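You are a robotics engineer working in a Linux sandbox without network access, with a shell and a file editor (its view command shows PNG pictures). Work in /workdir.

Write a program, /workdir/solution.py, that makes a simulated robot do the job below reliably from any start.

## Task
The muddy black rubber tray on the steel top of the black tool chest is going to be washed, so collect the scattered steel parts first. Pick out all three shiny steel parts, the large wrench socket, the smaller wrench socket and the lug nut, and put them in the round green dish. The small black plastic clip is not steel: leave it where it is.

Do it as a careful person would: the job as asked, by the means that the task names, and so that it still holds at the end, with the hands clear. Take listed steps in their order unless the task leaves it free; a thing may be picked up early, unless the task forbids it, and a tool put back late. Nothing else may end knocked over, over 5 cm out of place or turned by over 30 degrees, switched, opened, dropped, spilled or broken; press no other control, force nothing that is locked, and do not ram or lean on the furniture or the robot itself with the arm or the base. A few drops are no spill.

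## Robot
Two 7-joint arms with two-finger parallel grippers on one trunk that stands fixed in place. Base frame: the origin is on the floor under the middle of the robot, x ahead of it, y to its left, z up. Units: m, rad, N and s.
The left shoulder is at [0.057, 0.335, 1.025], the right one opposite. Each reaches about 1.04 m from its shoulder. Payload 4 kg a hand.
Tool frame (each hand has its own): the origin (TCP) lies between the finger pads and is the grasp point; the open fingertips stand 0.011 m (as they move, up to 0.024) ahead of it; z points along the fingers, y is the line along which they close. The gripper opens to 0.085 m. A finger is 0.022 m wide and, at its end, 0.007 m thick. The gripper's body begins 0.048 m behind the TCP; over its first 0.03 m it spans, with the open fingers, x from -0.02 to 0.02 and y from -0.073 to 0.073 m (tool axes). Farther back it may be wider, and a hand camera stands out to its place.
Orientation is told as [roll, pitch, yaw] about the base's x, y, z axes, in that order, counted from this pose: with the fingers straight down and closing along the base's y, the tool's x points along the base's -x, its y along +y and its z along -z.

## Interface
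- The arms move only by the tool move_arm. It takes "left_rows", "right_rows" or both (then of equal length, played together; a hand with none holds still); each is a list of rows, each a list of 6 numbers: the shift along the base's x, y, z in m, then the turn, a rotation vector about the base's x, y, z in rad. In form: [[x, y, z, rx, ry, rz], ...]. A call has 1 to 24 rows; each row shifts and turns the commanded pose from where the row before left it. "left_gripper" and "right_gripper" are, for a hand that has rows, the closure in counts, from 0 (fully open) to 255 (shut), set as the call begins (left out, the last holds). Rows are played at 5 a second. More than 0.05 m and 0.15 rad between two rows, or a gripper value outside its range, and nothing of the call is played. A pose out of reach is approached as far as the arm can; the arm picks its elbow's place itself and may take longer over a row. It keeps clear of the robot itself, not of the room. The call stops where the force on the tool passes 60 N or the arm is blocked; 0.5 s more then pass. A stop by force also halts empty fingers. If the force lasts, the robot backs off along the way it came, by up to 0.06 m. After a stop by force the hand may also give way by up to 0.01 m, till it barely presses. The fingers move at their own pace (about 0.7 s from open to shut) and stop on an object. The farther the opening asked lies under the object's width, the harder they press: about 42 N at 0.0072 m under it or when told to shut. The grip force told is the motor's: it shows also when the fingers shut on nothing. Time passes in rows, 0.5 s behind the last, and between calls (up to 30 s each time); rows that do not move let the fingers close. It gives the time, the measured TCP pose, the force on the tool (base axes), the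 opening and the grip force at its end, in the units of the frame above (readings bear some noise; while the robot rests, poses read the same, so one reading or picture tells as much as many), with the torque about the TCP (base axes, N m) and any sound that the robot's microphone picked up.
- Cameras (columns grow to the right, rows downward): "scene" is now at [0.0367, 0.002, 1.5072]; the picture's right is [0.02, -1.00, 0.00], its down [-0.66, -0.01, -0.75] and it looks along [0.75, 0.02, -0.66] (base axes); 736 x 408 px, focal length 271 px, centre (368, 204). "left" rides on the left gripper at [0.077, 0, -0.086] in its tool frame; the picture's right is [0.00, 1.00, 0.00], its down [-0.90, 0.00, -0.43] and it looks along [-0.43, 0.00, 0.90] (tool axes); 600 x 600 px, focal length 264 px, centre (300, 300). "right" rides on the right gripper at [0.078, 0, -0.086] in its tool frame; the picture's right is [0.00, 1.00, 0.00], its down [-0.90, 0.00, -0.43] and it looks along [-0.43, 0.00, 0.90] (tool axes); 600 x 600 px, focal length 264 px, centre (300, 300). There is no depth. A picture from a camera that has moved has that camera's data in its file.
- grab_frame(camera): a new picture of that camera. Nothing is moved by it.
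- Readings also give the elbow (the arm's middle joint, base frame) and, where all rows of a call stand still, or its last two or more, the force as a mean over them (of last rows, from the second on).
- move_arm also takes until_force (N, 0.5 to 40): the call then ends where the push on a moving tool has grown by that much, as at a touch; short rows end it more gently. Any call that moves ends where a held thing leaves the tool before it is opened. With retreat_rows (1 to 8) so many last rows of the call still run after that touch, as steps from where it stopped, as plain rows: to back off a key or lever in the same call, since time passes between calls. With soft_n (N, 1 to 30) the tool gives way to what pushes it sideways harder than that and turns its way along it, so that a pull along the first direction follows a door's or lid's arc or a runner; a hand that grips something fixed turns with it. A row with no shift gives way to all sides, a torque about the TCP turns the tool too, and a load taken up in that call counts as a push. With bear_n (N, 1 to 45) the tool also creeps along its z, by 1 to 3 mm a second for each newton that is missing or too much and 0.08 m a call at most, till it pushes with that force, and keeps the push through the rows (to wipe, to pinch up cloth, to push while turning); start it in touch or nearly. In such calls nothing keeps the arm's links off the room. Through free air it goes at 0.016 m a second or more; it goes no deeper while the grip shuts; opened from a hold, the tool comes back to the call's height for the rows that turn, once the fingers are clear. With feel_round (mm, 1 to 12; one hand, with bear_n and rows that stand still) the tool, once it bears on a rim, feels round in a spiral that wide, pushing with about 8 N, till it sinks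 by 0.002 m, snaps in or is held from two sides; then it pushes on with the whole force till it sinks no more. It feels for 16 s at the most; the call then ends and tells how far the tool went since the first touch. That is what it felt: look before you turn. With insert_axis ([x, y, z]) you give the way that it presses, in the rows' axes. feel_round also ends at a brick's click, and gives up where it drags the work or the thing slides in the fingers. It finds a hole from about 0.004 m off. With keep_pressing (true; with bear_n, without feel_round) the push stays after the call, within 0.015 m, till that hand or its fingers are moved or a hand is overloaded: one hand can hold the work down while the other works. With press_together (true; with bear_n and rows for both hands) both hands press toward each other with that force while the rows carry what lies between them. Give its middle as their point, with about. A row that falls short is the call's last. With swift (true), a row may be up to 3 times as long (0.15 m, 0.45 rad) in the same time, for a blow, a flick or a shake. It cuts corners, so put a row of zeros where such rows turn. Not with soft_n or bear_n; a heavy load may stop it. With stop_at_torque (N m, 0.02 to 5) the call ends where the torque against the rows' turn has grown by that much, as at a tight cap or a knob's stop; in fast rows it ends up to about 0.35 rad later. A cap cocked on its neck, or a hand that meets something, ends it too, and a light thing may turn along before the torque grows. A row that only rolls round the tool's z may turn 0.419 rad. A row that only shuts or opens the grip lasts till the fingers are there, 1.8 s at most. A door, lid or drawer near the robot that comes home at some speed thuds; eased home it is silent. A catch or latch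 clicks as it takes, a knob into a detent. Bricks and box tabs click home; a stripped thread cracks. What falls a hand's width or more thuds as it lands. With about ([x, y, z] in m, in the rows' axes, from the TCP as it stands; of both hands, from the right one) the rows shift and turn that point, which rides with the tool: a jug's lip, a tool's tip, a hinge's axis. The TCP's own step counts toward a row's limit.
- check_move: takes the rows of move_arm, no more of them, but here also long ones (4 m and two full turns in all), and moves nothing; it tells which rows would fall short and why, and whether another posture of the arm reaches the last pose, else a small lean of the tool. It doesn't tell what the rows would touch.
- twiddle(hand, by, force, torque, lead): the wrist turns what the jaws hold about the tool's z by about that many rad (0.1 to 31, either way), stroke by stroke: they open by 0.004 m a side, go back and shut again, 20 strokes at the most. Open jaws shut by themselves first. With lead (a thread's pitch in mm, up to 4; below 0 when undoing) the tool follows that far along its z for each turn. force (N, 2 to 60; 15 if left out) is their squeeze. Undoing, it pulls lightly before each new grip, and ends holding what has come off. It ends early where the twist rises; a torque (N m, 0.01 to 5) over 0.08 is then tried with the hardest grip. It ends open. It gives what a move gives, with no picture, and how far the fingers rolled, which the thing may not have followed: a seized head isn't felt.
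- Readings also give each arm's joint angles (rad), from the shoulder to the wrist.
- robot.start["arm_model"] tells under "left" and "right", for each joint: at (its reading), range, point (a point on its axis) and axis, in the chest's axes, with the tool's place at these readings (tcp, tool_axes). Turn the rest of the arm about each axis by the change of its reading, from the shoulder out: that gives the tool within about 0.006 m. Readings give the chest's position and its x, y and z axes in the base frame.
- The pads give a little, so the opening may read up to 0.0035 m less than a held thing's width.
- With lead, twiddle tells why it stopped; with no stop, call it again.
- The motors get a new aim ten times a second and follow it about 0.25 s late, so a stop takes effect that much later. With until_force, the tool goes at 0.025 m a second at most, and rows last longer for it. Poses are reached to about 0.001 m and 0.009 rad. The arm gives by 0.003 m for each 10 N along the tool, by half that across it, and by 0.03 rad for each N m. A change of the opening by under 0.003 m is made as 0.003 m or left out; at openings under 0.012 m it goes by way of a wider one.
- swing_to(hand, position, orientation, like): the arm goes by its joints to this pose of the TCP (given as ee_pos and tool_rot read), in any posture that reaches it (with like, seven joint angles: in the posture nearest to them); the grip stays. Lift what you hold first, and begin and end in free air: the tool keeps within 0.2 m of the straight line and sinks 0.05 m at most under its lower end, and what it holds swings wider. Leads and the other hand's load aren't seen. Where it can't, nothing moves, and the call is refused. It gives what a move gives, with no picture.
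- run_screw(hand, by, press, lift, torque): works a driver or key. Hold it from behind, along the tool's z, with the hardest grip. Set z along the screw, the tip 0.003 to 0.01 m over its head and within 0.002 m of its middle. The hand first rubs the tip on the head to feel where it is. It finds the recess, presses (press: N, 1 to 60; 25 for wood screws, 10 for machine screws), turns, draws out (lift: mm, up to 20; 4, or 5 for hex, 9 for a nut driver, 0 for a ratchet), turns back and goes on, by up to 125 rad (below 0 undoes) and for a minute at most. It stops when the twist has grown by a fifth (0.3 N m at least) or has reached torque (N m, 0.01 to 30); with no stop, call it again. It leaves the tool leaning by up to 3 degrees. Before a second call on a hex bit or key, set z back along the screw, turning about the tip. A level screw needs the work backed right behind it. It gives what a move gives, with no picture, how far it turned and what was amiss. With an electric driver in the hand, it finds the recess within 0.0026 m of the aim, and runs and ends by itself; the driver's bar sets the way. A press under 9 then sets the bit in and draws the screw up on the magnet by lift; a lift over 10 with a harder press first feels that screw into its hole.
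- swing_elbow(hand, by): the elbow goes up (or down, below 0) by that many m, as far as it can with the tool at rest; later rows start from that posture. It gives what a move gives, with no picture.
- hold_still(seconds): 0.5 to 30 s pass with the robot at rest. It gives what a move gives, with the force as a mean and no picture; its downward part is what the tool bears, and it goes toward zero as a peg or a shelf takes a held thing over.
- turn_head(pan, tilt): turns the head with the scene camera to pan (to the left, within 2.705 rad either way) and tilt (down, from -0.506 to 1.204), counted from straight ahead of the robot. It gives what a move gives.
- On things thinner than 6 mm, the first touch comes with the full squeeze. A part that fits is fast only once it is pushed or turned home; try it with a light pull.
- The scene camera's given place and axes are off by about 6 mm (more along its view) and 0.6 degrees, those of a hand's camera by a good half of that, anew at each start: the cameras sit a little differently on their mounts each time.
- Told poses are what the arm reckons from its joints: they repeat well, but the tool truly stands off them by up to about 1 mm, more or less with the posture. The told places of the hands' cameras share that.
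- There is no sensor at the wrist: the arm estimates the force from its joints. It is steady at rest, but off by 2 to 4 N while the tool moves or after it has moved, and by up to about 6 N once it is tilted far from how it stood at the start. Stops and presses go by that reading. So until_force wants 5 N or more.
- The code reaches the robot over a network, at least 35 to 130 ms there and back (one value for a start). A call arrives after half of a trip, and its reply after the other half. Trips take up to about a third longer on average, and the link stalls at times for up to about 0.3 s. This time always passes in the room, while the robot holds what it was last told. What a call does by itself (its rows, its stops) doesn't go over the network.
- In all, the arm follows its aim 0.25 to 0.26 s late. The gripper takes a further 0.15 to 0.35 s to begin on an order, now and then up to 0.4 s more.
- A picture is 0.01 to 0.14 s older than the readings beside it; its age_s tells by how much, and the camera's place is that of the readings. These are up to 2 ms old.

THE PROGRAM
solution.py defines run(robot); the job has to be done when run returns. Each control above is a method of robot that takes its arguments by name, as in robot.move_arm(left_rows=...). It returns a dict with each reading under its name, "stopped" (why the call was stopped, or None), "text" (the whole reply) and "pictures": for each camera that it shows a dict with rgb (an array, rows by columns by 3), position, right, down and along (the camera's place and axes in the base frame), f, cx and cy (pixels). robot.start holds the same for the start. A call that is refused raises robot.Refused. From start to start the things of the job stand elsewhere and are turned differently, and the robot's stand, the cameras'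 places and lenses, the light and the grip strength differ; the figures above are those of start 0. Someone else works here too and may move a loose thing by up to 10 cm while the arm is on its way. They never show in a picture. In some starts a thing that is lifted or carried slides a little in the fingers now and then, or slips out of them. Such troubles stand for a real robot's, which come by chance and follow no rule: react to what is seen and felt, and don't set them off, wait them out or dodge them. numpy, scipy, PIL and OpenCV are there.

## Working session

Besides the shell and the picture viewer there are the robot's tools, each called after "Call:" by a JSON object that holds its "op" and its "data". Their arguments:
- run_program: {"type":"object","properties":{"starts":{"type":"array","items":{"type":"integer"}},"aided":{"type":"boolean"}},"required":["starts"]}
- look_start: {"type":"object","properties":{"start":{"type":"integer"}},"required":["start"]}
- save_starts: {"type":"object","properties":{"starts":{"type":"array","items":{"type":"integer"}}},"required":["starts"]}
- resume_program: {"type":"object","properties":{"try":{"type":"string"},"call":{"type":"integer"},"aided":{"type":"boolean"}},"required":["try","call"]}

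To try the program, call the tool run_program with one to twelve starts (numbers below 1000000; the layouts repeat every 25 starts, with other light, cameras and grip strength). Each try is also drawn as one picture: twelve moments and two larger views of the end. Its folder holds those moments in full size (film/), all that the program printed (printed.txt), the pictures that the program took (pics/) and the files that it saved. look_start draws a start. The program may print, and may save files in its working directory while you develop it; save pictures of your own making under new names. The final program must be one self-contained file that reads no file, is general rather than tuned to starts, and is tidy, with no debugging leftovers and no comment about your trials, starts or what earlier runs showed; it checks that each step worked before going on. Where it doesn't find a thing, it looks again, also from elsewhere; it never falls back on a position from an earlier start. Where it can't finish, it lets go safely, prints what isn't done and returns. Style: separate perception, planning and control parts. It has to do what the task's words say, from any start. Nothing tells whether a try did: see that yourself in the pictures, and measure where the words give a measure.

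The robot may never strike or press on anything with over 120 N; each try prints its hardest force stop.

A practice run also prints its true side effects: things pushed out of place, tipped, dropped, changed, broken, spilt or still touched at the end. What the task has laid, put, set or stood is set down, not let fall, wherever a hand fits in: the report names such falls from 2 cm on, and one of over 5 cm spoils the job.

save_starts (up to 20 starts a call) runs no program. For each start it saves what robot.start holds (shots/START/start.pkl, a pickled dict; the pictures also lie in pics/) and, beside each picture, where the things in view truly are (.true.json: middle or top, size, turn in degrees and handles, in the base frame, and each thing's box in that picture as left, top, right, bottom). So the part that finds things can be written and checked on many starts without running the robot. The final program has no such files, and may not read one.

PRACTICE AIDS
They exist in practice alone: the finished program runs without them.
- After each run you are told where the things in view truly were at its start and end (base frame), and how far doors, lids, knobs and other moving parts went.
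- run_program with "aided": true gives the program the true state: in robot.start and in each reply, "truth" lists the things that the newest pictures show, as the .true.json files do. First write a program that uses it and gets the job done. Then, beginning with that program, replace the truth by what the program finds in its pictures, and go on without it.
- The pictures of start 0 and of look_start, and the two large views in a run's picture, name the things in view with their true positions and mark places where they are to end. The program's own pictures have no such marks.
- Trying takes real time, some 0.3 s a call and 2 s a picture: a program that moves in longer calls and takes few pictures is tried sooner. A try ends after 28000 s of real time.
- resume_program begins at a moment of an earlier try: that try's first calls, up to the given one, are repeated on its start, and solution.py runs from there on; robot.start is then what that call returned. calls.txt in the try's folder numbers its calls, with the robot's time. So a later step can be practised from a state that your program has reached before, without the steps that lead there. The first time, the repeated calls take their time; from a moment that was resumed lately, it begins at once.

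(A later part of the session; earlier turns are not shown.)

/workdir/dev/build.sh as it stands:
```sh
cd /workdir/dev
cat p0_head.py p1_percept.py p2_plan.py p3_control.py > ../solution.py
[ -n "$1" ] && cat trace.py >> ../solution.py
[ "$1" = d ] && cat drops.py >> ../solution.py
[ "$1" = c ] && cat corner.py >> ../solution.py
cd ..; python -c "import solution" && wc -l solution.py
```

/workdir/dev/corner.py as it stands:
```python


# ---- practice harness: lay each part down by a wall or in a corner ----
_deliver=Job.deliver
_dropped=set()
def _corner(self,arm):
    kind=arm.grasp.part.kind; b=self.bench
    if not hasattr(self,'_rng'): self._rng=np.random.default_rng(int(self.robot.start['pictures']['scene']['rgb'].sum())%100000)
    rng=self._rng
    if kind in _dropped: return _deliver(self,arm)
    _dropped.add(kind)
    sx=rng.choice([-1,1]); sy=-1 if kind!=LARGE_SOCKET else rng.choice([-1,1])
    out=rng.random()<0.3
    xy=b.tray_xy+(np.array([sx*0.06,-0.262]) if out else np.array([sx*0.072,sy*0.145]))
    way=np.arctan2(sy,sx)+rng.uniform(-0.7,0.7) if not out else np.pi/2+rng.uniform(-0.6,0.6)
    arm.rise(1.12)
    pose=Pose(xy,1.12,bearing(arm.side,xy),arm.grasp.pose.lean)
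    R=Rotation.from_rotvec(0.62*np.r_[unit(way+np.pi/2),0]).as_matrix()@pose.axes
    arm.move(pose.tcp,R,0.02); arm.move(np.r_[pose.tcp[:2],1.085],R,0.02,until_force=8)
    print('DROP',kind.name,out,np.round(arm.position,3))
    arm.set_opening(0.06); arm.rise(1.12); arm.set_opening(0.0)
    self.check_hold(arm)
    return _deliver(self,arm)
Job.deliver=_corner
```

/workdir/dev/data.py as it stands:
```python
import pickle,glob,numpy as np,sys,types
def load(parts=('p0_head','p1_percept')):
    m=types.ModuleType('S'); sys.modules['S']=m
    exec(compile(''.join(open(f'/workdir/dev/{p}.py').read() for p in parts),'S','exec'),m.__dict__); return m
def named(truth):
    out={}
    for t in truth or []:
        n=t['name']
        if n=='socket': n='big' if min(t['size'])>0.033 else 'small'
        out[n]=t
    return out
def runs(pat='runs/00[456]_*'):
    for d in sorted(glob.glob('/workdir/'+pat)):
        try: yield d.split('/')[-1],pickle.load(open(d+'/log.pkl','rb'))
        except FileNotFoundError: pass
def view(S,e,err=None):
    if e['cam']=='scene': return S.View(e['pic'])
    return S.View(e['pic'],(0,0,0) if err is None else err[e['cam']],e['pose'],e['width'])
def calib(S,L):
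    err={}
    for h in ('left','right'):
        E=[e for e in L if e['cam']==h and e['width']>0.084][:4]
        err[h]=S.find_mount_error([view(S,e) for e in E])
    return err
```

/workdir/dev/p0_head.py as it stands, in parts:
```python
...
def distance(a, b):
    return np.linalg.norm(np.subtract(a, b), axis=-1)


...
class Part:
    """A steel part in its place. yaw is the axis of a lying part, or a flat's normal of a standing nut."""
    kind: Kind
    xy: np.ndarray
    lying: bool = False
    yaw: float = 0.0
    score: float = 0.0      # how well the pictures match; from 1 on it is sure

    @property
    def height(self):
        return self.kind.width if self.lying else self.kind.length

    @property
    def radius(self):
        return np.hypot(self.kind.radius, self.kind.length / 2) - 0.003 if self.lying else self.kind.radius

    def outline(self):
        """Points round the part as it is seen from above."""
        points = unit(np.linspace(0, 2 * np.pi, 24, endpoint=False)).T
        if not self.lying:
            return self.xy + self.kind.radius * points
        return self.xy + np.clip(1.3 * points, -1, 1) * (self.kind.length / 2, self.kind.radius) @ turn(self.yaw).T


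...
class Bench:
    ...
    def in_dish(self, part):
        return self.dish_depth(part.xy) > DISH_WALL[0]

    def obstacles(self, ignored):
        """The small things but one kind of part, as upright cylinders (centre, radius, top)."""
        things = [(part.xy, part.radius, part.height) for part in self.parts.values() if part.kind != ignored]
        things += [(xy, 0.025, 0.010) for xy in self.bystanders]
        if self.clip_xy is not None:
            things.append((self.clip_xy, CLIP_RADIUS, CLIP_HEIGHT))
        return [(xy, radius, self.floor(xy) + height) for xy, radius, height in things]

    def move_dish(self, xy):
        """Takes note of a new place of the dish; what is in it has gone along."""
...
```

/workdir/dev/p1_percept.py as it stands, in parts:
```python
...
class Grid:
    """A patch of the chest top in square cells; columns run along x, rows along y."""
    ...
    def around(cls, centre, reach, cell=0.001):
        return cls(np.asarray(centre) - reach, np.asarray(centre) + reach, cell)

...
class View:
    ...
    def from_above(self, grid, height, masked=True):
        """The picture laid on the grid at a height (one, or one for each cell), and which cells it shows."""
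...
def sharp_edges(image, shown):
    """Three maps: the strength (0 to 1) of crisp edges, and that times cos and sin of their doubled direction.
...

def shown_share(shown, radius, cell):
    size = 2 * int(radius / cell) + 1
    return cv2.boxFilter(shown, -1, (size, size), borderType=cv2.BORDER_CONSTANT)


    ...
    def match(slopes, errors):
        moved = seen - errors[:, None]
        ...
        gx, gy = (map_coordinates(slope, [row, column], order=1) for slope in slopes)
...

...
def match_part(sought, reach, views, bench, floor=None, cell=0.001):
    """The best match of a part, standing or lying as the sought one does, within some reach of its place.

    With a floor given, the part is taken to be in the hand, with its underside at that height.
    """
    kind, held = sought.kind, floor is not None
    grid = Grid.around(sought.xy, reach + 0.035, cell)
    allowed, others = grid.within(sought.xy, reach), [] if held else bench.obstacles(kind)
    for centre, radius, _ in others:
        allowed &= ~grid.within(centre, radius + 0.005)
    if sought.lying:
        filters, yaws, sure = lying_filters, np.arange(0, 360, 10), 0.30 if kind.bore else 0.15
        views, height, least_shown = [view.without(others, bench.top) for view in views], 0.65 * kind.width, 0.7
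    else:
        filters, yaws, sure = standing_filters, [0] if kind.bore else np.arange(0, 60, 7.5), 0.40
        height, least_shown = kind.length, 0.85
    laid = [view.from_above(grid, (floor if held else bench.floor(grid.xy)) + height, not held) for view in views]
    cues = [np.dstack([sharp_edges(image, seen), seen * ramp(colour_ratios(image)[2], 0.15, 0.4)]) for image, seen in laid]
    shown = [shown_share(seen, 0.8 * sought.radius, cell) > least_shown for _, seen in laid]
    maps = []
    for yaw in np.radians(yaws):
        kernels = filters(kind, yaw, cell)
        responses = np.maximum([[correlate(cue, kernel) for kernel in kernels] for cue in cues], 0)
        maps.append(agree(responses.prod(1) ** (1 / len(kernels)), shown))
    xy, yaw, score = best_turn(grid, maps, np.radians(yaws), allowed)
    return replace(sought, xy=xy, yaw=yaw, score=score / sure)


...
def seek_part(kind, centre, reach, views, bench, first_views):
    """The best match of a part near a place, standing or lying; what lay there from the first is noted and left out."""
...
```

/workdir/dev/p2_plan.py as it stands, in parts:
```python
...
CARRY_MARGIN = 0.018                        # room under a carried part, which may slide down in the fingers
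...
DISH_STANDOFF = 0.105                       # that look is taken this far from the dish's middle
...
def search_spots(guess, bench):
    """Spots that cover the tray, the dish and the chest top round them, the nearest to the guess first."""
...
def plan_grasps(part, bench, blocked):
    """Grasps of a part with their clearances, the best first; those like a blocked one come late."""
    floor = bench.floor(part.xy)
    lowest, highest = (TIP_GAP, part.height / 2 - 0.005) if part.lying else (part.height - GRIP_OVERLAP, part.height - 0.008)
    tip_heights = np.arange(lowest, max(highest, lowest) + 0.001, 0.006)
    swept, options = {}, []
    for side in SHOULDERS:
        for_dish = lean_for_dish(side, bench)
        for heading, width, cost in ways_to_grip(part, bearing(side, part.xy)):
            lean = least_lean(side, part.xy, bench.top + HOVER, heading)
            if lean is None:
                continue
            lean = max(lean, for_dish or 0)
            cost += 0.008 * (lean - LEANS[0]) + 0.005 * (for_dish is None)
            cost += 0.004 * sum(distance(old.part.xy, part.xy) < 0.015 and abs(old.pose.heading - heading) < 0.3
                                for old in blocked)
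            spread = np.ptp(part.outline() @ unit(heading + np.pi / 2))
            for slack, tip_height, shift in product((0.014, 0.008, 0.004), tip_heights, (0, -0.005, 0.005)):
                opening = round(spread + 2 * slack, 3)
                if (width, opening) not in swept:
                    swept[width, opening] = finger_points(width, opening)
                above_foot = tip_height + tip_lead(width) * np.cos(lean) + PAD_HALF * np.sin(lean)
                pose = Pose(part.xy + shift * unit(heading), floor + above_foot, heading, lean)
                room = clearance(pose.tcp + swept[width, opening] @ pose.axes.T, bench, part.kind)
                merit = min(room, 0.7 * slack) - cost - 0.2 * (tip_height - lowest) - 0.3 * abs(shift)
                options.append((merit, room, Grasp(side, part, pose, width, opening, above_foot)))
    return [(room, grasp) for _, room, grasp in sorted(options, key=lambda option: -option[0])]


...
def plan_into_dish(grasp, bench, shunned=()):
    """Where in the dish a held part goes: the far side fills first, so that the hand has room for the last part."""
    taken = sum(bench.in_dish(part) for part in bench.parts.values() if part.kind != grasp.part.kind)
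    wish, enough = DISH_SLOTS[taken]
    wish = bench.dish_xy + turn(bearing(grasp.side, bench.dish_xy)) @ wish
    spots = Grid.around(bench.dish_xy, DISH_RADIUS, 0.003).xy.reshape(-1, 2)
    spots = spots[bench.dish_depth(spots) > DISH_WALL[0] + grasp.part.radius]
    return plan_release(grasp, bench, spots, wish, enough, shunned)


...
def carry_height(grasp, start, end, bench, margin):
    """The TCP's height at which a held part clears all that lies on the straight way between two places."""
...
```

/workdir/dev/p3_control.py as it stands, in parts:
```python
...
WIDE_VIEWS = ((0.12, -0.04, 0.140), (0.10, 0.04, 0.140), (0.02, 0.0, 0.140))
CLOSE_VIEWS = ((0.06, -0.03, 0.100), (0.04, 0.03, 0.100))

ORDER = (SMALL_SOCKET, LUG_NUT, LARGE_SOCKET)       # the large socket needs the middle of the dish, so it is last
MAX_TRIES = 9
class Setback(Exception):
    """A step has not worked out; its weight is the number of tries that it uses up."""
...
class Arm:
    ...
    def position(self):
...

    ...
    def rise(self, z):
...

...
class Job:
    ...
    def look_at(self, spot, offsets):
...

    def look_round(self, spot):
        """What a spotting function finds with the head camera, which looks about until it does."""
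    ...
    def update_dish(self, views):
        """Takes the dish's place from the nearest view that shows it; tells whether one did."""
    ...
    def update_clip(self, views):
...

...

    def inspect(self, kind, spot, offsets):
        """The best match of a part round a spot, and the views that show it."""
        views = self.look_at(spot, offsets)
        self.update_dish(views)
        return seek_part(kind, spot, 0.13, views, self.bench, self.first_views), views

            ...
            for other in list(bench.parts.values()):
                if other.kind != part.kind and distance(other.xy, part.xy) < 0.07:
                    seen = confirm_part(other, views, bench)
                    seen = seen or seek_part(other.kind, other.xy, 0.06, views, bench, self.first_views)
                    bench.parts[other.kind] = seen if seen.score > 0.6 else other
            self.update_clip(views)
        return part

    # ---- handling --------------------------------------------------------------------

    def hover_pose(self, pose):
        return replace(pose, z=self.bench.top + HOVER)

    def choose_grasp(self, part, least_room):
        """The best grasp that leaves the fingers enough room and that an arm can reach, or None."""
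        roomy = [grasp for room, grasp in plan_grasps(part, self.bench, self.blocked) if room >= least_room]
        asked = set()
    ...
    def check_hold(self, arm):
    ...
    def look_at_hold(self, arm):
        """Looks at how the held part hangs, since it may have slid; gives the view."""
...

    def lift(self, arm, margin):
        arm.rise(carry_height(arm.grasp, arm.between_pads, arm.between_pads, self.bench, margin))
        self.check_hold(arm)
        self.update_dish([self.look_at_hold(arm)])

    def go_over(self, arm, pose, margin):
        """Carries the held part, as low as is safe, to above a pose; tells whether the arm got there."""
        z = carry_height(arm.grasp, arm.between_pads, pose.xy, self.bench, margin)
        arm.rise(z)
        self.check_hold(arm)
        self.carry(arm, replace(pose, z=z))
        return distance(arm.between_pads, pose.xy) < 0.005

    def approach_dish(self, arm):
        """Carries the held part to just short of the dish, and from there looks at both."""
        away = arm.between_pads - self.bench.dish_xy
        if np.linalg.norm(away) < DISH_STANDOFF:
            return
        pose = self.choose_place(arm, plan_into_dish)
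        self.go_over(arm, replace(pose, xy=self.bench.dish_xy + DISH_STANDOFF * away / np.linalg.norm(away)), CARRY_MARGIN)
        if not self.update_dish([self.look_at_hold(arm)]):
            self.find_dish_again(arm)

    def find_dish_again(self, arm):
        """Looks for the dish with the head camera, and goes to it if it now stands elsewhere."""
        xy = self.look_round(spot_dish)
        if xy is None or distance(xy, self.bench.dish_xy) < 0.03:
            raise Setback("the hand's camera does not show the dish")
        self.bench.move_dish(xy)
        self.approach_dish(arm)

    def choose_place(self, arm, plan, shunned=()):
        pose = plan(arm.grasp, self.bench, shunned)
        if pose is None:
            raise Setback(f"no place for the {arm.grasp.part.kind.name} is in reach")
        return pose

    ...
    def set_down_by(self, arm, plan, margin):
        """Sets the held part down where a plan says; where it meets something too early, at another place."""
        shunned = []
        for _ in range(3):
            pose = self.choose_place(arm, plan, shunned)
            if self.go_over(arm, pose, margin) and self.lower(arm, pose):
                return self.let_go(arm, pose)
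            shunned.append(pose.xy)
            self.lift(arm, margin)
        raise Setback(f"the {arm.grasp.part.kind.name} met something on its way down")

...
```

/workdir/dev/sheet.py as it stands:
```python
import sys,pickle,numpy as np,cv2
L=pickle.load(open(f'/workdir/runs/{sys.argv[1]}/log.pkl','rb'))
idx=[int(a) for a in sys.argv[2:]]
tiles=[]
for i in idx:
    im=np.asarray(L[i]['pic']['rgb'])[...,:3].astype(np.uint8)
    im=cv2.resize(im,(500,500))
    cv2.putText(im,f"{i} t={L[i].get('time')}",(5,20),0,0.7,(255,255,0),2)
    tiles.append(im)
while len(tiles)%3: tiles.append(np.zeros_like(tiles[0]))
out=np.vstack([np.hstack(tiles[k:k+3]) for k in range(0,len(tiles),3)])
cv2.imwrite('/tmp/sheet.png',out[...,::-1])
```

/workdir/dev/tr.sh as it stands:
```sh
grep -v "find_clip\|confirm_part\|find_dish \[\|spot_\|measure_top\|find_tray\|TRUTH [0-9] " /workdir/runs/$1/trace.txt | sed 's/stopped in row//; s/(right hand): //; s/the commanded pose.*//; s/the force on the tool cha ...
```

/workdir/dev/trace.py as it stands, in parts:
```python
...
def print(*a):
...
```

Call:
{"op": "run_program", "data": {"starts": [100,102,104,105,109,111], "aided": true}}

```text
start 100: the program ran to its end; ended at 291 s after 217 calls; force stops 0; side effects: none; picture: runs/013_start100/film.png
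truly, at the start (base frame, m): socket middle [0.685, 0.24, 1.043], turned -90.0 degrees; detergent dish middle [0.795, -0.273, 1.031], turned 137.0 degrees; socket middle [0.605, 0.01, 1.041], turned -90.0 degrees; lug nut middle [0.695, 0.12, 1.039], turned -90.0 degrees; chest key middle [0.57, -0.259, 1.02], turned -90.0 degrees; chest lock knob middle [0.479, -0.035, 0.947], turned to 0.0 degrees (shut 0.0, open 90.0); trim clip middle [0.585, 0.16, 1.032], turned -90.0 degrees
truly, at the end (base frame, m): socket middle [0.782, -0.309, 1.04], turned -59.0 degrees; detergent dish middle [0.795, -0.277, 1.031], turned 137.0 degrees; socket middle [0.823, -0.283, 1.034], turned -176.0 degrees; lug nut middle [0.783, -0.272, 1.03], turned -85.0 degrees; chest key middle [0.57, -0.259, 1.02], turned -90.0 degrees
truly, parts that move: chest lock knob turns from 0 (shut) to 90 (open) degrees: 0 at the start, 0 to 0 on the way, 0 at the end; wide top chest drawer slides from 0 (shut) to 464 (open) mm: 0 at the start, 0 to 0 on the way, 0 at the end; tablet power key slides from 0 (shut) to 3 (open) mm: -0 at the start, -0 to -0 on the way, -0 at the end; tablet screen turns from 0 (shut) to 115 (open) degrees: 110.1 at the start, 110.1 to 110.1 on the way, 110.1 at the end; first right chest drawer slides from 0 (shut) to 464 (open) mm: 0 at the start, 0 to 0 on the way, 0 at the end; first left chest drawer slides from 0 (shut) to 464 (open) mm: 0 at the start, 0 to 0 on the way, 0 at the end
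Looking again: the smaller socket slipped from the fingers.
Looking again: the lug nut slipped from the fingers.
Looking again: the large socket slipped from the fingers.
All three steel parts are in the dish.
cpu 44 pictures 49

start 102: the program ran to its end; ended at 280 s after 217 calls; force stops 0; side effects: none; picture: runs/013_start102/film.png
truly, at the start (base frame, m): socket middle [0.665, 0.114, 1.043], turned -90.0 degrees; detergent dish middle [0.719, -0.34, 1.031], turned 2.0 degrees; socket middle [0.585, -0.116, 1.041], turned -90.0 degrees; lug nut middle [0.675, -0.006, 1.039], turned -90.0 degrees; trim clip middle [0.565, 0.034, 1.032], turned -90.0 degrees; chest key middle [0.52, -0.309, 1.02], turned -90.0 degrees; chest lock knob middle [0.429, -0.085, 0.947], turned to 0.0 degrees (shut 0.0, open 90.0); molded floor liner middle [0.625, -0.006, 1.03], turned -90.0 degrees
truly, at the end (base frame, m): socket middle [0.701, -0.348, 1.04], turned -118.0 degrees; detergent dish middle [0.719, -0.34, 1.031], turned 2.0 degrees; socket middle [0.747, -0.355, 1.034], turned -91.0 degrees; lug nut middle [0.725, -0.311, 1.03], turned 113.0 degrees; chest key middle [0.52, -0.309, 1.02], turned -90.0 degrees; foam cannon head middle [0.6, 0.779, 0.966], turned -90.0 degrees
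truly, parts that move: chest lock knob turns from 0 (shut) to 90 (open) degrees: 0 at the start, 0 to 0 on the way, 0 at the end; wide top chest drawer slides from 0 (shut) to 464 (open) mm: 0 at the start, 0 to 0 on the way, 0 at the end; tablet power key slides from 0 (shut) to 3 (open) mm: -0 at the start, -0 to -0 on the way, -0 at the end; tablet screen turns from 0 (shut) to 115 (open) degrees: 110.1 at the start, 110.1 to 110.1 on the way, 110.1 at the end; first right chest drawer slides from 0 (shut) to 464 (open) mm: 0 at the start, 0 to 0 on the way, 0 at the end; first left chest drawer slides from 0 (shut) to 464 (open) mm: 0 at the start, 0 to 0 on the way, 0 at the end
Looking again: the smaller socket slipped from the fingers.
Looking again: the lug nut slipped from the fingers.
Looking again: the large socket slipped from the fingers.
All three steel parts are in the dish.
cpu 37 pictures 49

start 104: the program ran to its end; ended at 298 s after 217 calls; force stops 0; side effects: none; picture: runs/013_start104/film.png
truly, at the start (base frame, m): socket middle [0.612, 0.19, 1.043], turned -90.0 degrees; detergent dish middle [0.777, -0.375, 1.031], turned 140.0 degrees; socket middle [0.532, -0.04, 1.041], turned -90.0 degrees; lug nut middle [0.622, 0.07, 1.039], turned -90.0 degrees; chest key middle [0.52, -0.309, 1.02], turned -90.0 degrees; chest lock knob middle [0.429, -0.085, 0.947], turned to 0.0 degrees (shut 0.0, open 90.0); trim clip middle [0.512, 0.11, 1.032], turned -90.0 degrees; molded floor liner middle [0.572, 0.07, 1.03], turned -90.0 degrees
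truly, at the end (base frame, m): socket middle [0.756, -0.4, 1.04], turned -100.0 degrees; detergent dish middle [0.777, -0.375, 1.031], turned 140.0 degrees; socket middle [0.809, -0.384, 1.034], turned -94.0 degrees; lug nut middle [0.764, -0.364, 1.03], turned -90.0 degrees; chest key middle [0.52, -0.309, 1.02], turned -90.0 degrees; foam cannon head middle [0.6, 0.779, 0.966], turned -90.0 degrees
truly, parts that move: chest lock knob turns from 0 (shut) to 90 (open) degrees: 0 at the start, 0 to 0 on the way, 0 at the end; wide top chest drawer slides from 0 (shut) to 464 (open) mm: 0 at the start, 0 to 0 on the way, 0 at the end; tablet power key slides from 0 (shut) to 3 (open) mm: -0 at the start, -0 to -0 on the way, -0 at the end; tablet screen turns from 0 (shut) to 115 (open) degrees: 110.1 at the start, 110.1 to 110.1 on the way, 110.1 at the end; first right chest drawer slides from 0 (shut) to 464 (open) mm: 0 at the start, 0 to 0 on the way, 0 at the end; first left chest drawer slides from 0 (shut) to 464 (open) mm: 0 at the start, 0 to 0 on the way, 0 at the end
Looking again: the smaller socket slipped from the fingers.
Looking again: the lug nut slipped from the fingers.
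Looking again: the large socket slipped from the fingers.
All three steel parts are in the dish.
cpu 40 pictures 49

start 105: the program ran to its end; ended at 341 s after 247 calls; force stops 0; side effects: none; picture: runs/013_start105/film.png
truly, at the start (base frame, m): socket middle [0.674, 0.24, 1.043], turned -90.0 degrees; detergent dish middle [0.753, -0.201, 1.031], turned 127.0 degrees; socket middle [0.594, 0.01, 1.041], turned -90.0 degrees; lug nut middle [0.684, 0.12, 1.039], turned -90.0 degrees; chest key middle [0.47, -0.259, 1.02], turned -90.0 degrees; chest lock knob middle [0.379, -0.035, 0.947], turned to 0.0 degrees (shut 0.0, open 90.0); trim clip middle [0.574, 0.16, 1.032], turned -90.0 degrees; molded floor liner middle [0.634, 0.12, 1.03], turned -90.0 degrees; foam cannon head middle [0.55, 0.829, 0.966], turned -90.0 degrees
truly, at the end (base frame, m): socket middle [0.731, -0.197, 1.04], turned -119.0 degrees; detergent dish middle [0.753, -0.198, 1.031], turned 127.0 degrees; socket middle [0.781, -0.223, 1.034], turned 142.0 degrees; lug nut middle [0.759, -0.166, 1.03], turned -77.0 degrees; chest key middle [0.47, -0.259, 1.02], turned -90.0 degrees; foam cannon head middle [0.55, 0.829, 0.966], turned -90.0 degrees
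truly, parts that move: chest lock knob turns from 0 (shut) to 90 (open) degrees: 0 at the start, 0 to 0 on the way, 0 at the end; wide top chest drawer slides from 0 (shut) to 464 (open) mm: 0 at the start, 0 to 0 on the way, 0 at the end; tablet power key slides from 0 (shut) to 3 (open) mm: -0 at the start, -0 to -0 on the way, -0 at the end; tablet screen turns from 0 (shut) to 115 (open) degrees: 110.1 at the start, 110.1 to 110.1 on the way, 110.1 at the end; first left chest drawer slides from 0 (shut) to 464 (open) mm: 0 at the start, 0 to 0 on the way, 0 at the end
Looking again: the smaller socket slipped from the fingers.
Looking again: the lug nut slipped from the fingers.
Looking again: the lug nut slipped from the fingers.
Looking again: the large socket slipped from the fingers.
All three steel parts are in the dish.
cpu 52 pictures 55

start 109: the program ran to its end; ended at 684 s after 411 calls; force stops 0; side effects: none; picture: runs/013_start109/film.png
truly, at the start (base frame, m): socket middle [0.615, 0.152, 1.043], turned -90.0 degrees; detergent dish middle [0.619, -0.295, 1.031], turned -55.0 degrees; socket middle [0.535, -0.078, 1.041], turned -90.0 degrees; lug nut middle [0.625, 0.032, 1.039], turned -90.0 degrees; trim clip middle [0.515, 0.072, 1.032], turned -90.0 degrees; chest key middle [0.47, -0.309, 1.02], turned -90.0 degrees; molded floor liner middle [0.575, 0.032, 1.03], turned -90.0 degrees; chest lock knob middle [0.379, -0.085, 0.947], turned to 0.0 degrees (shut 0.0, open 90.0)
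truly, at the end (base frame, m): socket middle [0.608, -0.273, 1.04], turned -158.0 degrees; detergent dish middle [0.619, -0.295, 1.031], turned -55.0 degrees; socket middle [0.65, -0.312, 1.034], turned 91.0 degrees; lug nut middle [0.642, -0.281, 1.03], turned 86.0 degrees; chest key middle [0.47, -0.309, 1.02], turned -90.0 degrees; foam cannon head middle [0.55, 0.779, 0.966], turned -90.0 degrees
truly, parts that move: chest lock knob turns from 0 (shut) to 90 (open) degrees: 0 at the start, 0 to 0 on the way, 0 at the end; wide top chest drawer slides from 0 (shut) to 464 (open) mm: 0 at the start, 0 to 0 on the way, 0 at the end; tablet power key slides from 0 (shut) to 3 (open) mm: -0 at the start, -0 to -0 on the way, -0 at the end; tablet screen turns from 0 (shut) to 115 (open) degrees: 110.1 at the start, 110.1 to 110.1 on the way, 110.1 at the end; first right chest drawer slides from 0 (shut) to 464 (open) mm: 0 at the start, 0 to 0 on the way, 0 at the end; first left chest drawer slides from 0 (shut) to 464 (open) mm: 0 at the start, 0 to 0 on the way, 0 at the end
Looking again: the smaller socket slipped from the fingers.
Looking again: the lug nut is not under the hand.
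Looking again: the lug nut slipped from the fingers.
Looking again: the lug nut was not found.
Looking again: the large socket slipped from the fingers.
All three steel parts are in the dish.
cpu 276 pictures 116

start 111: the program ran to its end; ended at 286 s after 217 calls; force stops 0; side effects: none; picture: runs/013_start111/film.png
truly, at the start (base frame, m): socket middle [0.665, 0.235, 1.043], turned -90.0 degrees; detergent dish middle [0.791, -0.175, 1.031], turned -172.0 degrees; socket middle [0.585, 0.005, 1.041], turned -90.0 degrees; lug nut middle [0.675, 0.115, 1.039], turned -90.0 degrees; chest lock knob middle [0.429, -0.085, 0.947], turned to 0.0 degrees (shut 0.0, open 90.0); trim clip middle [0.565, 0.155, 1.032], turned -90.0 degrees; chest key middle [0.52, -0.309, 1.02], turned -90.0 degrees; molded floor liner middle [0.625, 0.115, 1.03], turned -90.0 degrees
truly, at the end (base frame, m): socket middle [0.754, -0.179, 1.04], turned -136.0 degrees; detergent dish middle [0.791, -0.175, 1.031], turned -172.0 degrees; socket middle [0.823, -0.177, 1.034], turned -78.0 degrees; lug nut middle [0.79, -0.176, 1.03], turned -167.0 degrees; chest key middle [0.52, -0.309, 1.02], turned -90.0 degrees; foam cannon head middle [0.6, 0.779, 0.966], turned -90.0 degrees
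truly, parts that move: chest lock knob turns from 0 (shut) to 90 (open) degrees: 0 at the start, 0 to 0 on the way, 0 at the end; wide top chest drawer slides from 0 (shut) to 464 (open) mm: 0 at the start, 0 to 0 on the way, 0 at the end; tablet power key slides from 0 (shut) to 3 (open) mm: -0 at the start, -0 to -0 on the way, -0 at the end; tablet screen turns from 0 (shut) to 115 (open) degrees: 110.1 at the start, 110.1 to 110.1 on the way, 110.1 at the end; first left chest drawer slides from 0 (shut) to 464 (open) mm: 0 at the start, 0 to 0 on the way, 0 at the end
Looking again: the smaller socket slipped from the fingers.
Looking again: the lug nut slipped from the fingers.
Looking again: the large socket slipped from the fingers.
All three steel parts are in the dish.
cpu 45 pictures 49
```

```bash
cd /workdir; sh dev/tr.sh 013_start109 | sed -n '/DROP lug/,$p' | grep -v "plan_release\|measure_sag" | cut -c1-100 | head -70; for s in 100 102 104 105 111; do sh dev/tr.sh 013_start$s | grep -A6 DROP | grep "TRUTH\|^locate\|choose" | cut -c1-100; done
```

```text
DROP lug nut True [ 0.632 -0.228  1.085]
Looking again: the lug nut slipped from the fingers.
      TRUTH 32 socket0.027 ([0.65, -0.312, 1.033], 90, 91.0)
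      TRUTH 32 lug nut0.019 ([0.641, -0.281, 1.03], 90, 87.0)
   seek_part lug nut[ 0.665  -0.3249] yaw 22 s 0.46
   seek_part lug nut[ 0.6411 -0.2676] LYING yaw 210 s 0.68
   seek_part lug nut[ 0.6201 -0.3076] yaw 53 s 0.69
   seek_part lug nut[ 0.5761 -0.1129] LYING yaw 270 s 0.51
   seek_part lug nut[ 0.4841 -0.1109] LYING yaw 270 s 0.54
   seek_part lug nut[ 0.6411 -0.3163] yaw 0 s 0.70
   seek_part lug nut[ 0.6381 -0.3143] yaw 53 s 0.68
   seek_part lug nut[ 0.3211 -0.3016] yaw 38 s 1.13
   seek_part lug nut[ 0.2571 -0.2936] yaw 7 s 0.63
   seek_part lug nut[ 0.3391 -0.2119] yaw 53 s 0.79
   seek_part lug nut[ 0.3011 -0.1309] yaw 45 s 0.67
   seek_part lug nut[0.8031 0.0148] LYING yaw 90 s 0.52
   seek_part lug nut[ 0.5131 -0.1052] LYING yaw 260 s 0.52
   seek_part lug nut[ 0.3351 -0.3113] yaw 53 s 0.78
   seek_part lug nut[ 0.2721 -0.2973] yaw 7 s 0.65
   seek_part lug nut[ 0.3251 -0.0662] yaw 45 s 0.76
   seek_part lug nut[ 0.3071 -0.0732] yaw 53 s 0.67
   seek_part lug nut[0.7951 0.1664] yaw 22 s 0.57
   seek_part lug nut[0.5941 0.1434] yaw 30 s 0.34
   seek_part lug nut[0.3361 0.1484] yaw 38 s 0.70
   seek_part lug nut[0.2881 0.0894] yaw 22 s 0.70
   seek_part lug nut[0.7561 0.1531] yaw 22 s 0.54
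   seek_part lug nut[0.6791 0.2141] yaw 38 s 0.43
   seek_part lug nut[0.3411 0.2491] yaw 45 s 0.60
Looking again: the lug nut was not found.
locate large socket[0.6161 0.1551] yaw 0 s 2.01
choose_grasp G right P[0.616 0.155] z 1.059 h 41 l 35 w 0.0365 o 0.065 af 0.0377
pick None | right [0.6105 0.1503 1.0585] w 0.0355 t 609.1
DROP large socket False [ 0.643 -0.113  1.085]
Looking again: the large socket slipped from the fingers.
      TRUTH 102 socket0.037 ([0.626, -0.095, 1.043], 0, -141.0)
   seek_part large socket[ 0.6275 -0.0934] yaw 0 s 1.92
   seek_part large socket[ 0.6275 -0.0934] yaw 0 s 1.80
locate large socket[ 0.6275 -0.0934] yaw 0 s 1.80
choose_grasp G right P[ 0.628 -0.093] z 1.059 h 23 l 35 w 0.0365 o 0.065 af 0.0377
pick None | right [ 0.6202 -0.0967  1.0594] w 0.0355 t 645.7
   find_dish None
      ! move_arm 659.7 [ 0.603 -0.274  1.057] 28.9  6 force
lower True | right [ 0.6031 -0.2743  1.0567] w 0.0355 t 659.7
      TRUTH 110 socket0.037 ([0.608, -0.273, 1.04], 0, -158.0)
   seek_part lug nut[ 0.657  -0.2749] LYING yaw 190 s 0.80
locate large socket[ 0.6095 -0.2703] yaw 0 s 1.75
locate lug nut[ 0.646  -0.2749] LYING yaw 0 s 1.70
choose_grasp None
All three steel parts are in the dish.
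cpu 276 pictures 116
      TRUTH 11 socket0.027 ([0.691, 0.008, 1.037], 90, -127.0)
locate smaller socket[0.6908 0.0063] LYING yaw 140 s 1.87
choose_grasp G right P[0.691 0.006] z 1.049 h 48 l 35 w 0.037 o 0.065 af 0.0286
      TRUTH 24 lug nut0.019 ([0.577, -0.189, 1.026], 90, -28.0)
locate lug nut[ 0.5793 -0.1888] LYING yaw 240 s 2.00
choose_grasp G right P[ 0.579 -0.189] z 1.043 h 61 l 35 w 0.022 o 0.05 af 0.0296
      TRUTH 37 socket0.037 ([0.586, -0.003, 1.043], 0, -69.0)
locate large socket[ 0.5866 -0.0031] yaw 0 s 2.04
choose_grasp G right P[ 0.587 -0.003] z 1.058 h 32 l 35 w 0.0365 o 0.065 af 0.0377
      TRUTH 11 socket0.027 ([0.537, -0.135, 1.037], 90, -64.0)
locate smaller socket[ 0.5405 -0.1357] LYING yaw 200 s 1.88
choose_grasp G right P[ 0.54  -0.136] z 1.050 h 8 l 35 w 0.027 o 0.06 af 0.0294
      TRUTH 24 lug nut0.019 ([0.691, -0.107, 1.033], 90, 154.0)
locate lug nut[ 0.6929 -0.1063] LYING yaw 60 s 1.32
choose_grasp G right P[ 0.693 -0.106] z 1.050 h 60 l 35 w 0.022 o 0.05 af 0.0296
      TRUTH 37 socket0.037 ([0.58, 0.133, 1.043], 0, -96.0)
locate large socket[0.5816 0.1342] yaw 0 s 2.14
choose_grasp G right P[0.582 0.134] z 1.058 h 42 l 35 w 0.0365 o 0.065 af 0.0377
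      TRUTH 11 socket0.027 ([0.491, -0.25, 1.03], 90, -27.0)
locate smaller socket[ 0.4918 -0.2501] LYING yaw 240 s 1.75
choose_grasp G right P[ 0.492 -0.25 ] z 1.046 h 61 l 35 w 0.027 o 0.055 af 0.0294
      TRUTH 24 lug nut0.019 ([0.613, -0.079, 1.033], 90, -46.0)
locate lug nut[ 0.6148 -0.0788] LYING yaw 220 s 1.91
choose_grasp G right P[ 0.619 -0.076] z 1.053 h 40 l 35 w 0.022 o 0.038 af 0.0296
      TRUTH 37 socket0.037 ([0.487, -0.214, 1.036], 0, -117.0)
locate large socket[ 0.4877 -0.2149] yaw 0 s 1.45
choose_grasp G right P[ 0.488 -0.215] z 1.054 h 16 l 35 w 0.0365 o 0.065 af 0.0377
      TRUTH 11 socket0.027 ([0.607, -0.023, 1.037], 90, 114.0)
locate smaller socket[ 0.6087 -0.0203] LYING yaw 20 s 1.80
choose_grasp G left P[ 0.609 -0.02 ] z 1.048 h -68 l 50 w 0.037 o 0.066 af 0.0268
      TRUTH 24 lug nut0.019 ([0.702, 0.032, 1.033], 90, -47.0)
      TRUTH 43 socket0.037 ([0.571, 0.245, 1.043], 0, -81.0)
      TRUTH 11 socket0.027 ([0.535, 0.012, 1.037], 90, -101.0)
locate smaller socket[0.5395 0.0143] LYING yaw 170 s 1.94
choose_grasp G right P[0.54  0.014] z 1.050 h -4 l 35 w 0.027 o 0.057 af 0.0294
      TRUTH 24 lug nut0.019 ([0.671, -0.132, 1.026], 90, -167.0)
locate lug nut[ 0.6695 -0.1338] LYING yaw 110 s 1.75
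choose_grasp G right P[ 0.67  -0.134] z 1.043 h 18 l 35 w 0.032 o 0.06 af 0.0290
      TRUTH 37 socket0.037 ([0.576, 0.26, 1.043], 0, -100.0)
locate large socket[0.5787 0.2615] yaw 0 s 2.12
choose_grasp G right P[0.579 0.261] z 1.059 h 49 l 35 w 0.0365 o 0.065 af 0.0377
```

```bash
cd /workdir; grep -n "locate smaller\|find_dish\|measure_top\|find_tray" runs/013_start109/trace.txt | head -12; python dev/sheet.py 013_start109 32 33 34 35 37 55; python - <<'EOF'
import pickle,numpy as np
L=pickle.load(open('/workdir/runs/013_start109/log.pkl','rb'))
for i in range(32,62): print(i,np.round(L[i]['pose'][0],2).tolist(),end='; ')
EOF
```

```text
9:   measure_top 1.0143
10:   find_tray ([0.5781 0.0351], 1.5809)
12:   find_dish [ 0.6221 -0.2933]
14:locate smaller socket[ 0.5361 -0.0759] yaw 0 s 1.91
20:   find_dish [ 0.6221 -0.2923]
22:   find_dish [ 0.6221 -0.2923]
25:locate smaller socket[ 0.5004 -0.2871] LYING yaw 250 s 2.15
28:   find_dish [ 0.6191 -0.2913]
30:   find_dish [ 0.6211 -0.2933]
36:locate smaller socket[ 0.6531 -0.2943] LYING yaw 180 s 1.99
42:   find_dish None
44:   find_dish None
32 [0.52, -0.29, 1.16]; 33 [0.52, -0.21, 1.15]; 34 [0.61, -0.24, 1.15]; 35 [0.56, -0.32, 1.15]; 36 [0.57, -0.24, 1.16]; 37 [0.65, -0.27, 1.15]; 38 [0.43, -0.32, 1.15]; 39 [0.44, -0.24, 1.15]; 40 [0.53, -0.27, 1.15]; 41 [0.57, -0.22, 1.15]; 42 [0.56, -0.13, 1.15]; 43 [0.65, -0.15, 1.15]; 44 [0.45, -0.22, 1.15]; 45 [0.44, -0.14, 1.15]; 46 [0.53, -0.15, 1.16]; 47 [0.55, -0.42, 1.15]; 48 [0.58, -0.34, 1.15]; 49 [0.65, -0.39, 1.15]; 50 [0.42, -0.42, 1.15]; 51 [0.45, -0.34, 1.15]; 52 [0.53, -0.39, 1.16]; 53 [0.31, -0.33, 1.15]; 54 [0.32, -0.25, 1.15]; 55 [0.4, -0.27, 1.15]; 56 [0.26, -0.34, 1.11]; 57 [0.27, -0.28, 1.11]; 58 [0.33, -0.23, 1.15]; 59 [0.32, -0.15, 1.15]; 60 [0.4, -0.15, 1.16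]; 61 [0.29, -0.27, 1.11]; 
```

View /tmp/sheet.png

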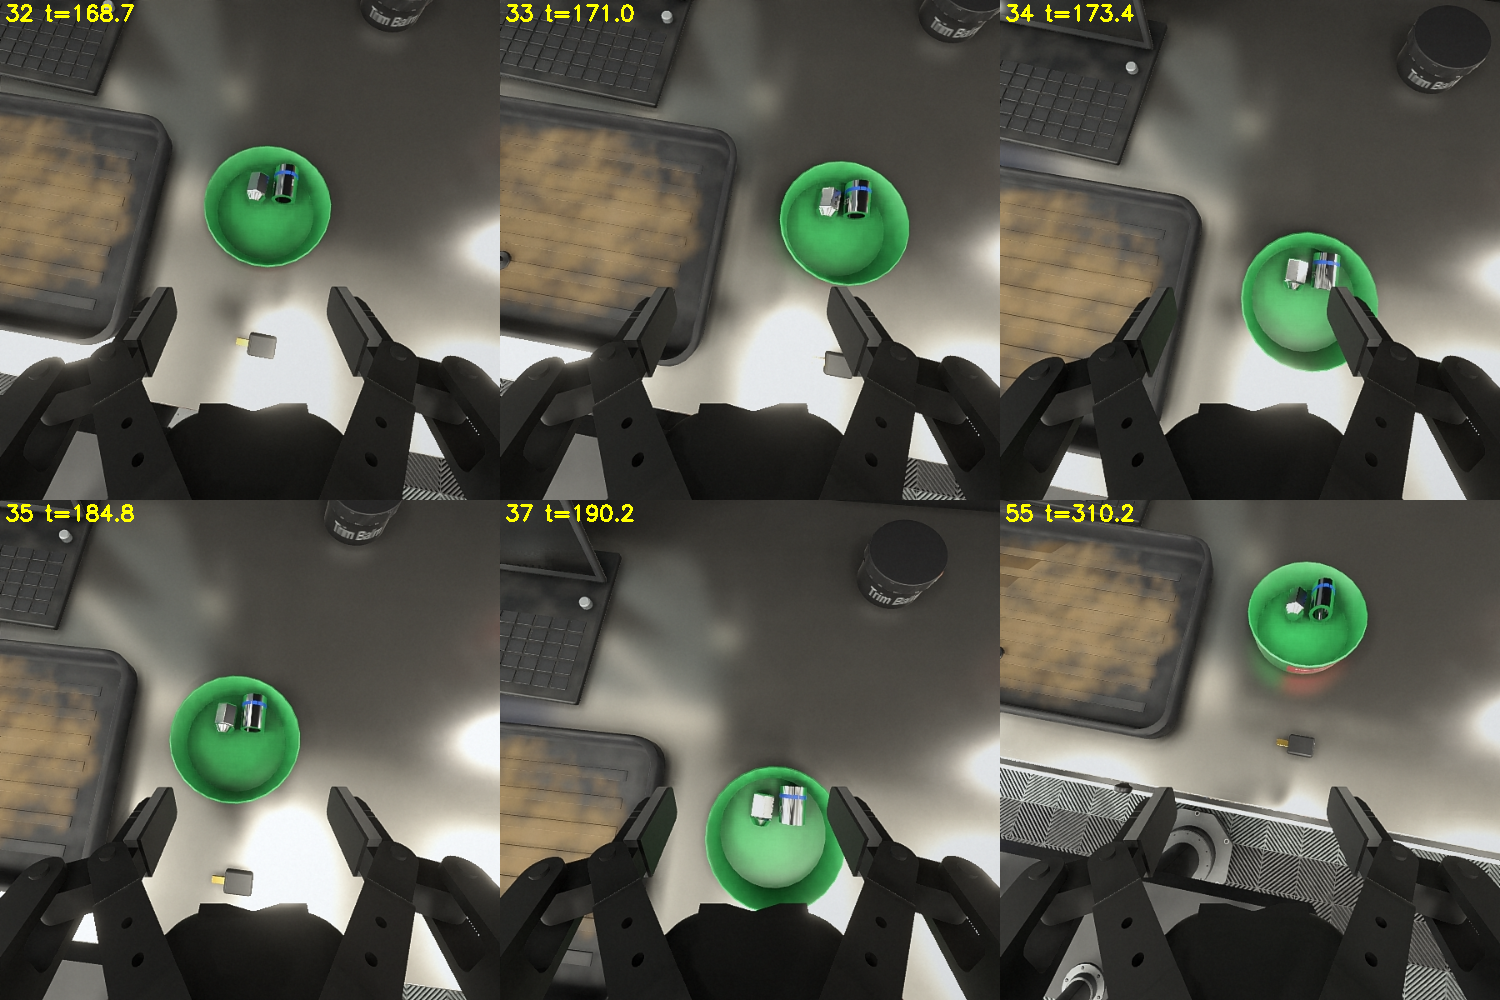

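```bash
cd /workdir/dev; cat > busy.py <<'EOF'
from data import *
import cv2
S=load()
real=[];
for n,L in list(runs('runs/013_*'))+list(runs('runs/010_start5[0-3]')):
    for e in L[5::2]:
        if e['cam']=='scene' or e['width']<0.08: continue
        v=view(S,e)
        for k,t in named(e['truth']).items():
            if k in('big','small','lug nut') and np.linalg.norm(np.array(t['centre'][:2])-v.position[:2])<0.17:
                g=S.Grid.around(t['centre'][:2],0.05); im,sh=v.from_above(g,t['foot_top_z'][1]-(0.008 if t['tilt']>45 else 0))
                if sh.mean()>0.6: real.append(S.sharp_edges(im,sh)[...,0].sum()/sh.sum())
print('real',len(real),np.round(np.percentile(real,[5,50,95,99,100]),3))
L=dict(runs('runs/013_start109'))['013_start109']
for idx,xy in (((53,54,55),(0.3211,-0.3016)),((56,57),(0.2571,-0.2936)),((58,59,60),(0.3391,-0.2119)),((61,62),(0.3011,-0.1309))):
    o=[]
    for i in idx:
        g=S.Grid.around(xy,0.05); im,sh=view(S,L[i]).from_above(g,1.046); o.append((round(float(sh.mean()),2),round(float(S.sharp_edges(im,sh)[...,0].sum()/(sh.sum()+1)),2)))
    print(xy,o)
EOF
python busy.py
```

```text
real 337 [0.138 0.212 0.327 0.356 0.376]
(0.3211, -0.3016) [(0.97, 0.62), (0.78, 0.69), (0.31, 0.82)]
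(0.2571, -0.2936) [(0.79, 0.55), (0.84, 0.55)]
(0.3391, -0.2119) [(0.98, 0.59), (0.74, 0.69), (0.3, 0.86)]
(0.3011, -0.1309) [(0.99, 0.58), (0.94, 0.54)]
```

```bash
cd /workdir/dev; python - <<'EOF'
def sub(f,a,b,n=1):
    s=open(f).read(); assert s.count(a)==n,(f,a,s.count(a)); open(f,'w').write(s.replace(a,b))
def between(f,a,b,new):
    s=open(f).read(); i=s.index(a); j=s.index(b,i); open(f,'w').write(s[:i]+new+s[j:])
H='p0_head.py';V='p1_percept.py';P='p2_plan.py'; C='p3_control.py'
sub(H,'''        things = [(part.xy, part.radius, part.height) for part in self.parts.values() if part.kind != ignored]
''','''        things = [(part.xy, part.radius, part.height) for part in self.other_parts(ignored)]
''')
sub(H,'''    def obstacles(self, ignored):''','''    def other_parts(self, ignored):
        """The parts whose places are known, but for one kind; the widest comes first."""
        known = [part for part in self.parts.values() if part.kind != ignored and part.score > 0]
        return sorted(known, key=lambda part: -part.kind.width)

    def obstacles(self, ignored):''')
sub(H,"# how well the pictures match; from 1 on it is sure","# how well the pictures match: 0 is a mere guess, from 1 on it is sure")
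sub(P,"sum(bench.in_dish(part) for part in bench.parts.values() if part.kind != grasp.part.kind)","sum(bench.in_dish(part) for part in bench.other_parts(grasp.part.kind))")
sub(P,"merit = min(room, 0.7 * slack) - cost","merit = min(room, 3 * room, 0.7 * slack) - cost")
sub(V,'''def shown_share(shown, radius, cell):
    size = 2 * int(radius / cell) + 1
    return cv2.boxFilter(shown, -1, (size, size), borderType=cv2.BORDER_CONSTANT)
''','''def local_mean(values, radius, cell):
    size = 2 * int(radius / cell) + 1
    return cv2.boxFilter(values, -1, (size, size), borderType=cv2.BORDER_CONSTANT)
''')
sub(V,"shown_share(","local_mean(",2)
sub(V,'''    maps = []
    for yaw in np.radians(yaws):''','''    if not held:        # a patterned floor has edges everywhere, so that anything seems to match
        edges, area = sum(cue[..., 0] for cue in cues), sum(seen for _, seen in laid)
        allowed &= local_mean(edges, 0.05, cell) < 0.46 * local_mean(area, 0.05, cell)
    maps = []
    for yaw in np.radians(yaws):''')
between(C,"    def inspect(self","    # ---- handling",'''    def update_neighbours(self, kind, spot, reach, views):
        """Takes note of where the other small things round a spot now are; they may have been moved."""
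        bench = self.bench
        for other in bench.other_parts(kind):
            if distance(other.xy, spot) < reach:
                seen = match_part(other, 0.012, views, bench)
                if seen.score < 1:
                    seen = seek_part(other.kind, other.xy, 0.06, views, bench, self.first_views)
                if seen.score > 0.8:
                    bench.parts[other.kind] = seen
        self.update_clip(views)

    def inspect(self, kind, spot, offsets):
        """The best match of a part round a spot."""
        views = self.look_at(spot, offsets)
        self.update_dish(views)
        self.update_neighbours(kind, spot, SEARCH_REACH, views)
        return seek_part(kind, spot, SEARCH_REACH, views, self.bench, self.first_views)

    def locate(self, kind):
        """Finds a part from close by: first where it is thought to be, then farther and farther off."""
        bench = self.bench
        known = bench.parts.get(kind, Part(kind, bench.tray_xy))
        if known.score > 0:
            views = self.look_at(known.xy, CLOSE_VIEWS)
            part = match_part(known, 0.012, views, bench)
            if part.score >= (0.6 if kind in self.set_down else 1):
                bench.parts[kind] = part
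                self.update_neighbours(kind, part.xy, 0.07, views)
                return part
        likeliest = bench.parts[kind] = replace(known, score=0.0)
        for spot in search_spots(known.xy, bench):
            part = self.inspect(kind, spot, WIDE_VIEWS)
            if part.score > 0.65:
                part = self.inspect(kind, part.xy, CLOSE_VIEWS)
            likeliest = max(likeliest, part, key=lambda match: match.score)
            if likeliest.score >= 1:
                break
        if likeliest.score < 0.75:
            raise Setback(f"the {kind.name} was not found", 5)
        bench.parts[kind] = likeliest
        return likeliest

''')
sub(C,"CLOSE_VIEWS = ((0.06, -0.03, 0.100), (0.04, 0.03, 0.100))\n","CLOSE_VIEWS = ((0.06, -0.03, 0.100), (0.04, 0.03, 0.100))\nSEARCH_REACH = 0.13\n")
between(C,"    def lift(self","    def go_over(",'''    def lift(self, arm, margin):
        """Takes the held part up clear of the rims and looks at it there; gives the view."""
        arm.rise(carry_height(arm.grasp, arm.between_pads, arm.between_pads, self.bench, margin))
        self.check_hold(arm)
        return self.look_at_hold(arm)

''')
sub(C,"            self.lift(arm, margin)\n","            self.update_dish([self.lift(arm, margin)])\n")
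between(C,"    def approach_dish(self","    def choose_place(",'''    def approach_dish(self, arm):
        """Carries the held part to just short of the dish, and from there looks at both."""
        bench = self.bench
        for _ in range(3):
            away = arm.between_pads - bench.dish_xy
            short = bench.dish_xy + DISH_STANDOFF * away / np.linalg.norm(away)
            self.go_over(arm, replace(self.choose_place(arm, plan_into_dish), xy=short), CARRY_MARGIN)
            if self.update_dish([self.look_at_hold(arm)]):
                return
            xy = self.look_round(spot_dish)
            if xy is not None and distance(xy, bench.dish_xy) < 0.03:
                return
            if xy is not None:
                bench.move_dish(xy)
        raise Setback("the dish was not found")

''')
sub(C,"        self.approach_dish(arm)\n        self.set_down_by","        if distance(arm.between_pads, self.bench.dish_xy) > DISH_STANDOFF:\n            self.approach_dish(arm)\n        self.set_down_by")
EOF
sh build.sh t; awk 'length>120{print FILENAME":"FNR": "length}' p[0-3]*.py; grep -n " 16[0-9]\.[0-9] s" ../runs/013_start109/calls.txt
```

```text
1333 solution.py
p1_percept.py:251: 121
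p1_percept.py:269: 121
p1_percept.py:293: 123
p1_percept.py:297: 123
p1_percept.py:308: 121
p1_percept.py:315: 127
p1_percept.py:340: 123
p1_percept.py:368: 123
p2_plan.py:166: 125
p3_control.py:94: 122
p3_control.py:335: 122
p3_control.py:410: 122
129:129 160.1 s move_arm
130:130 161.1 s move_arm
131:131 162.6 s move_arm
132:132 163.7 s hold_still
133:133 164.8 s hold_still
134:134 165.9 s hold_still
135:135 167.6 s move_arm
136:136 168.7 s hold_still
137:137 168.8 s grab_frame
```

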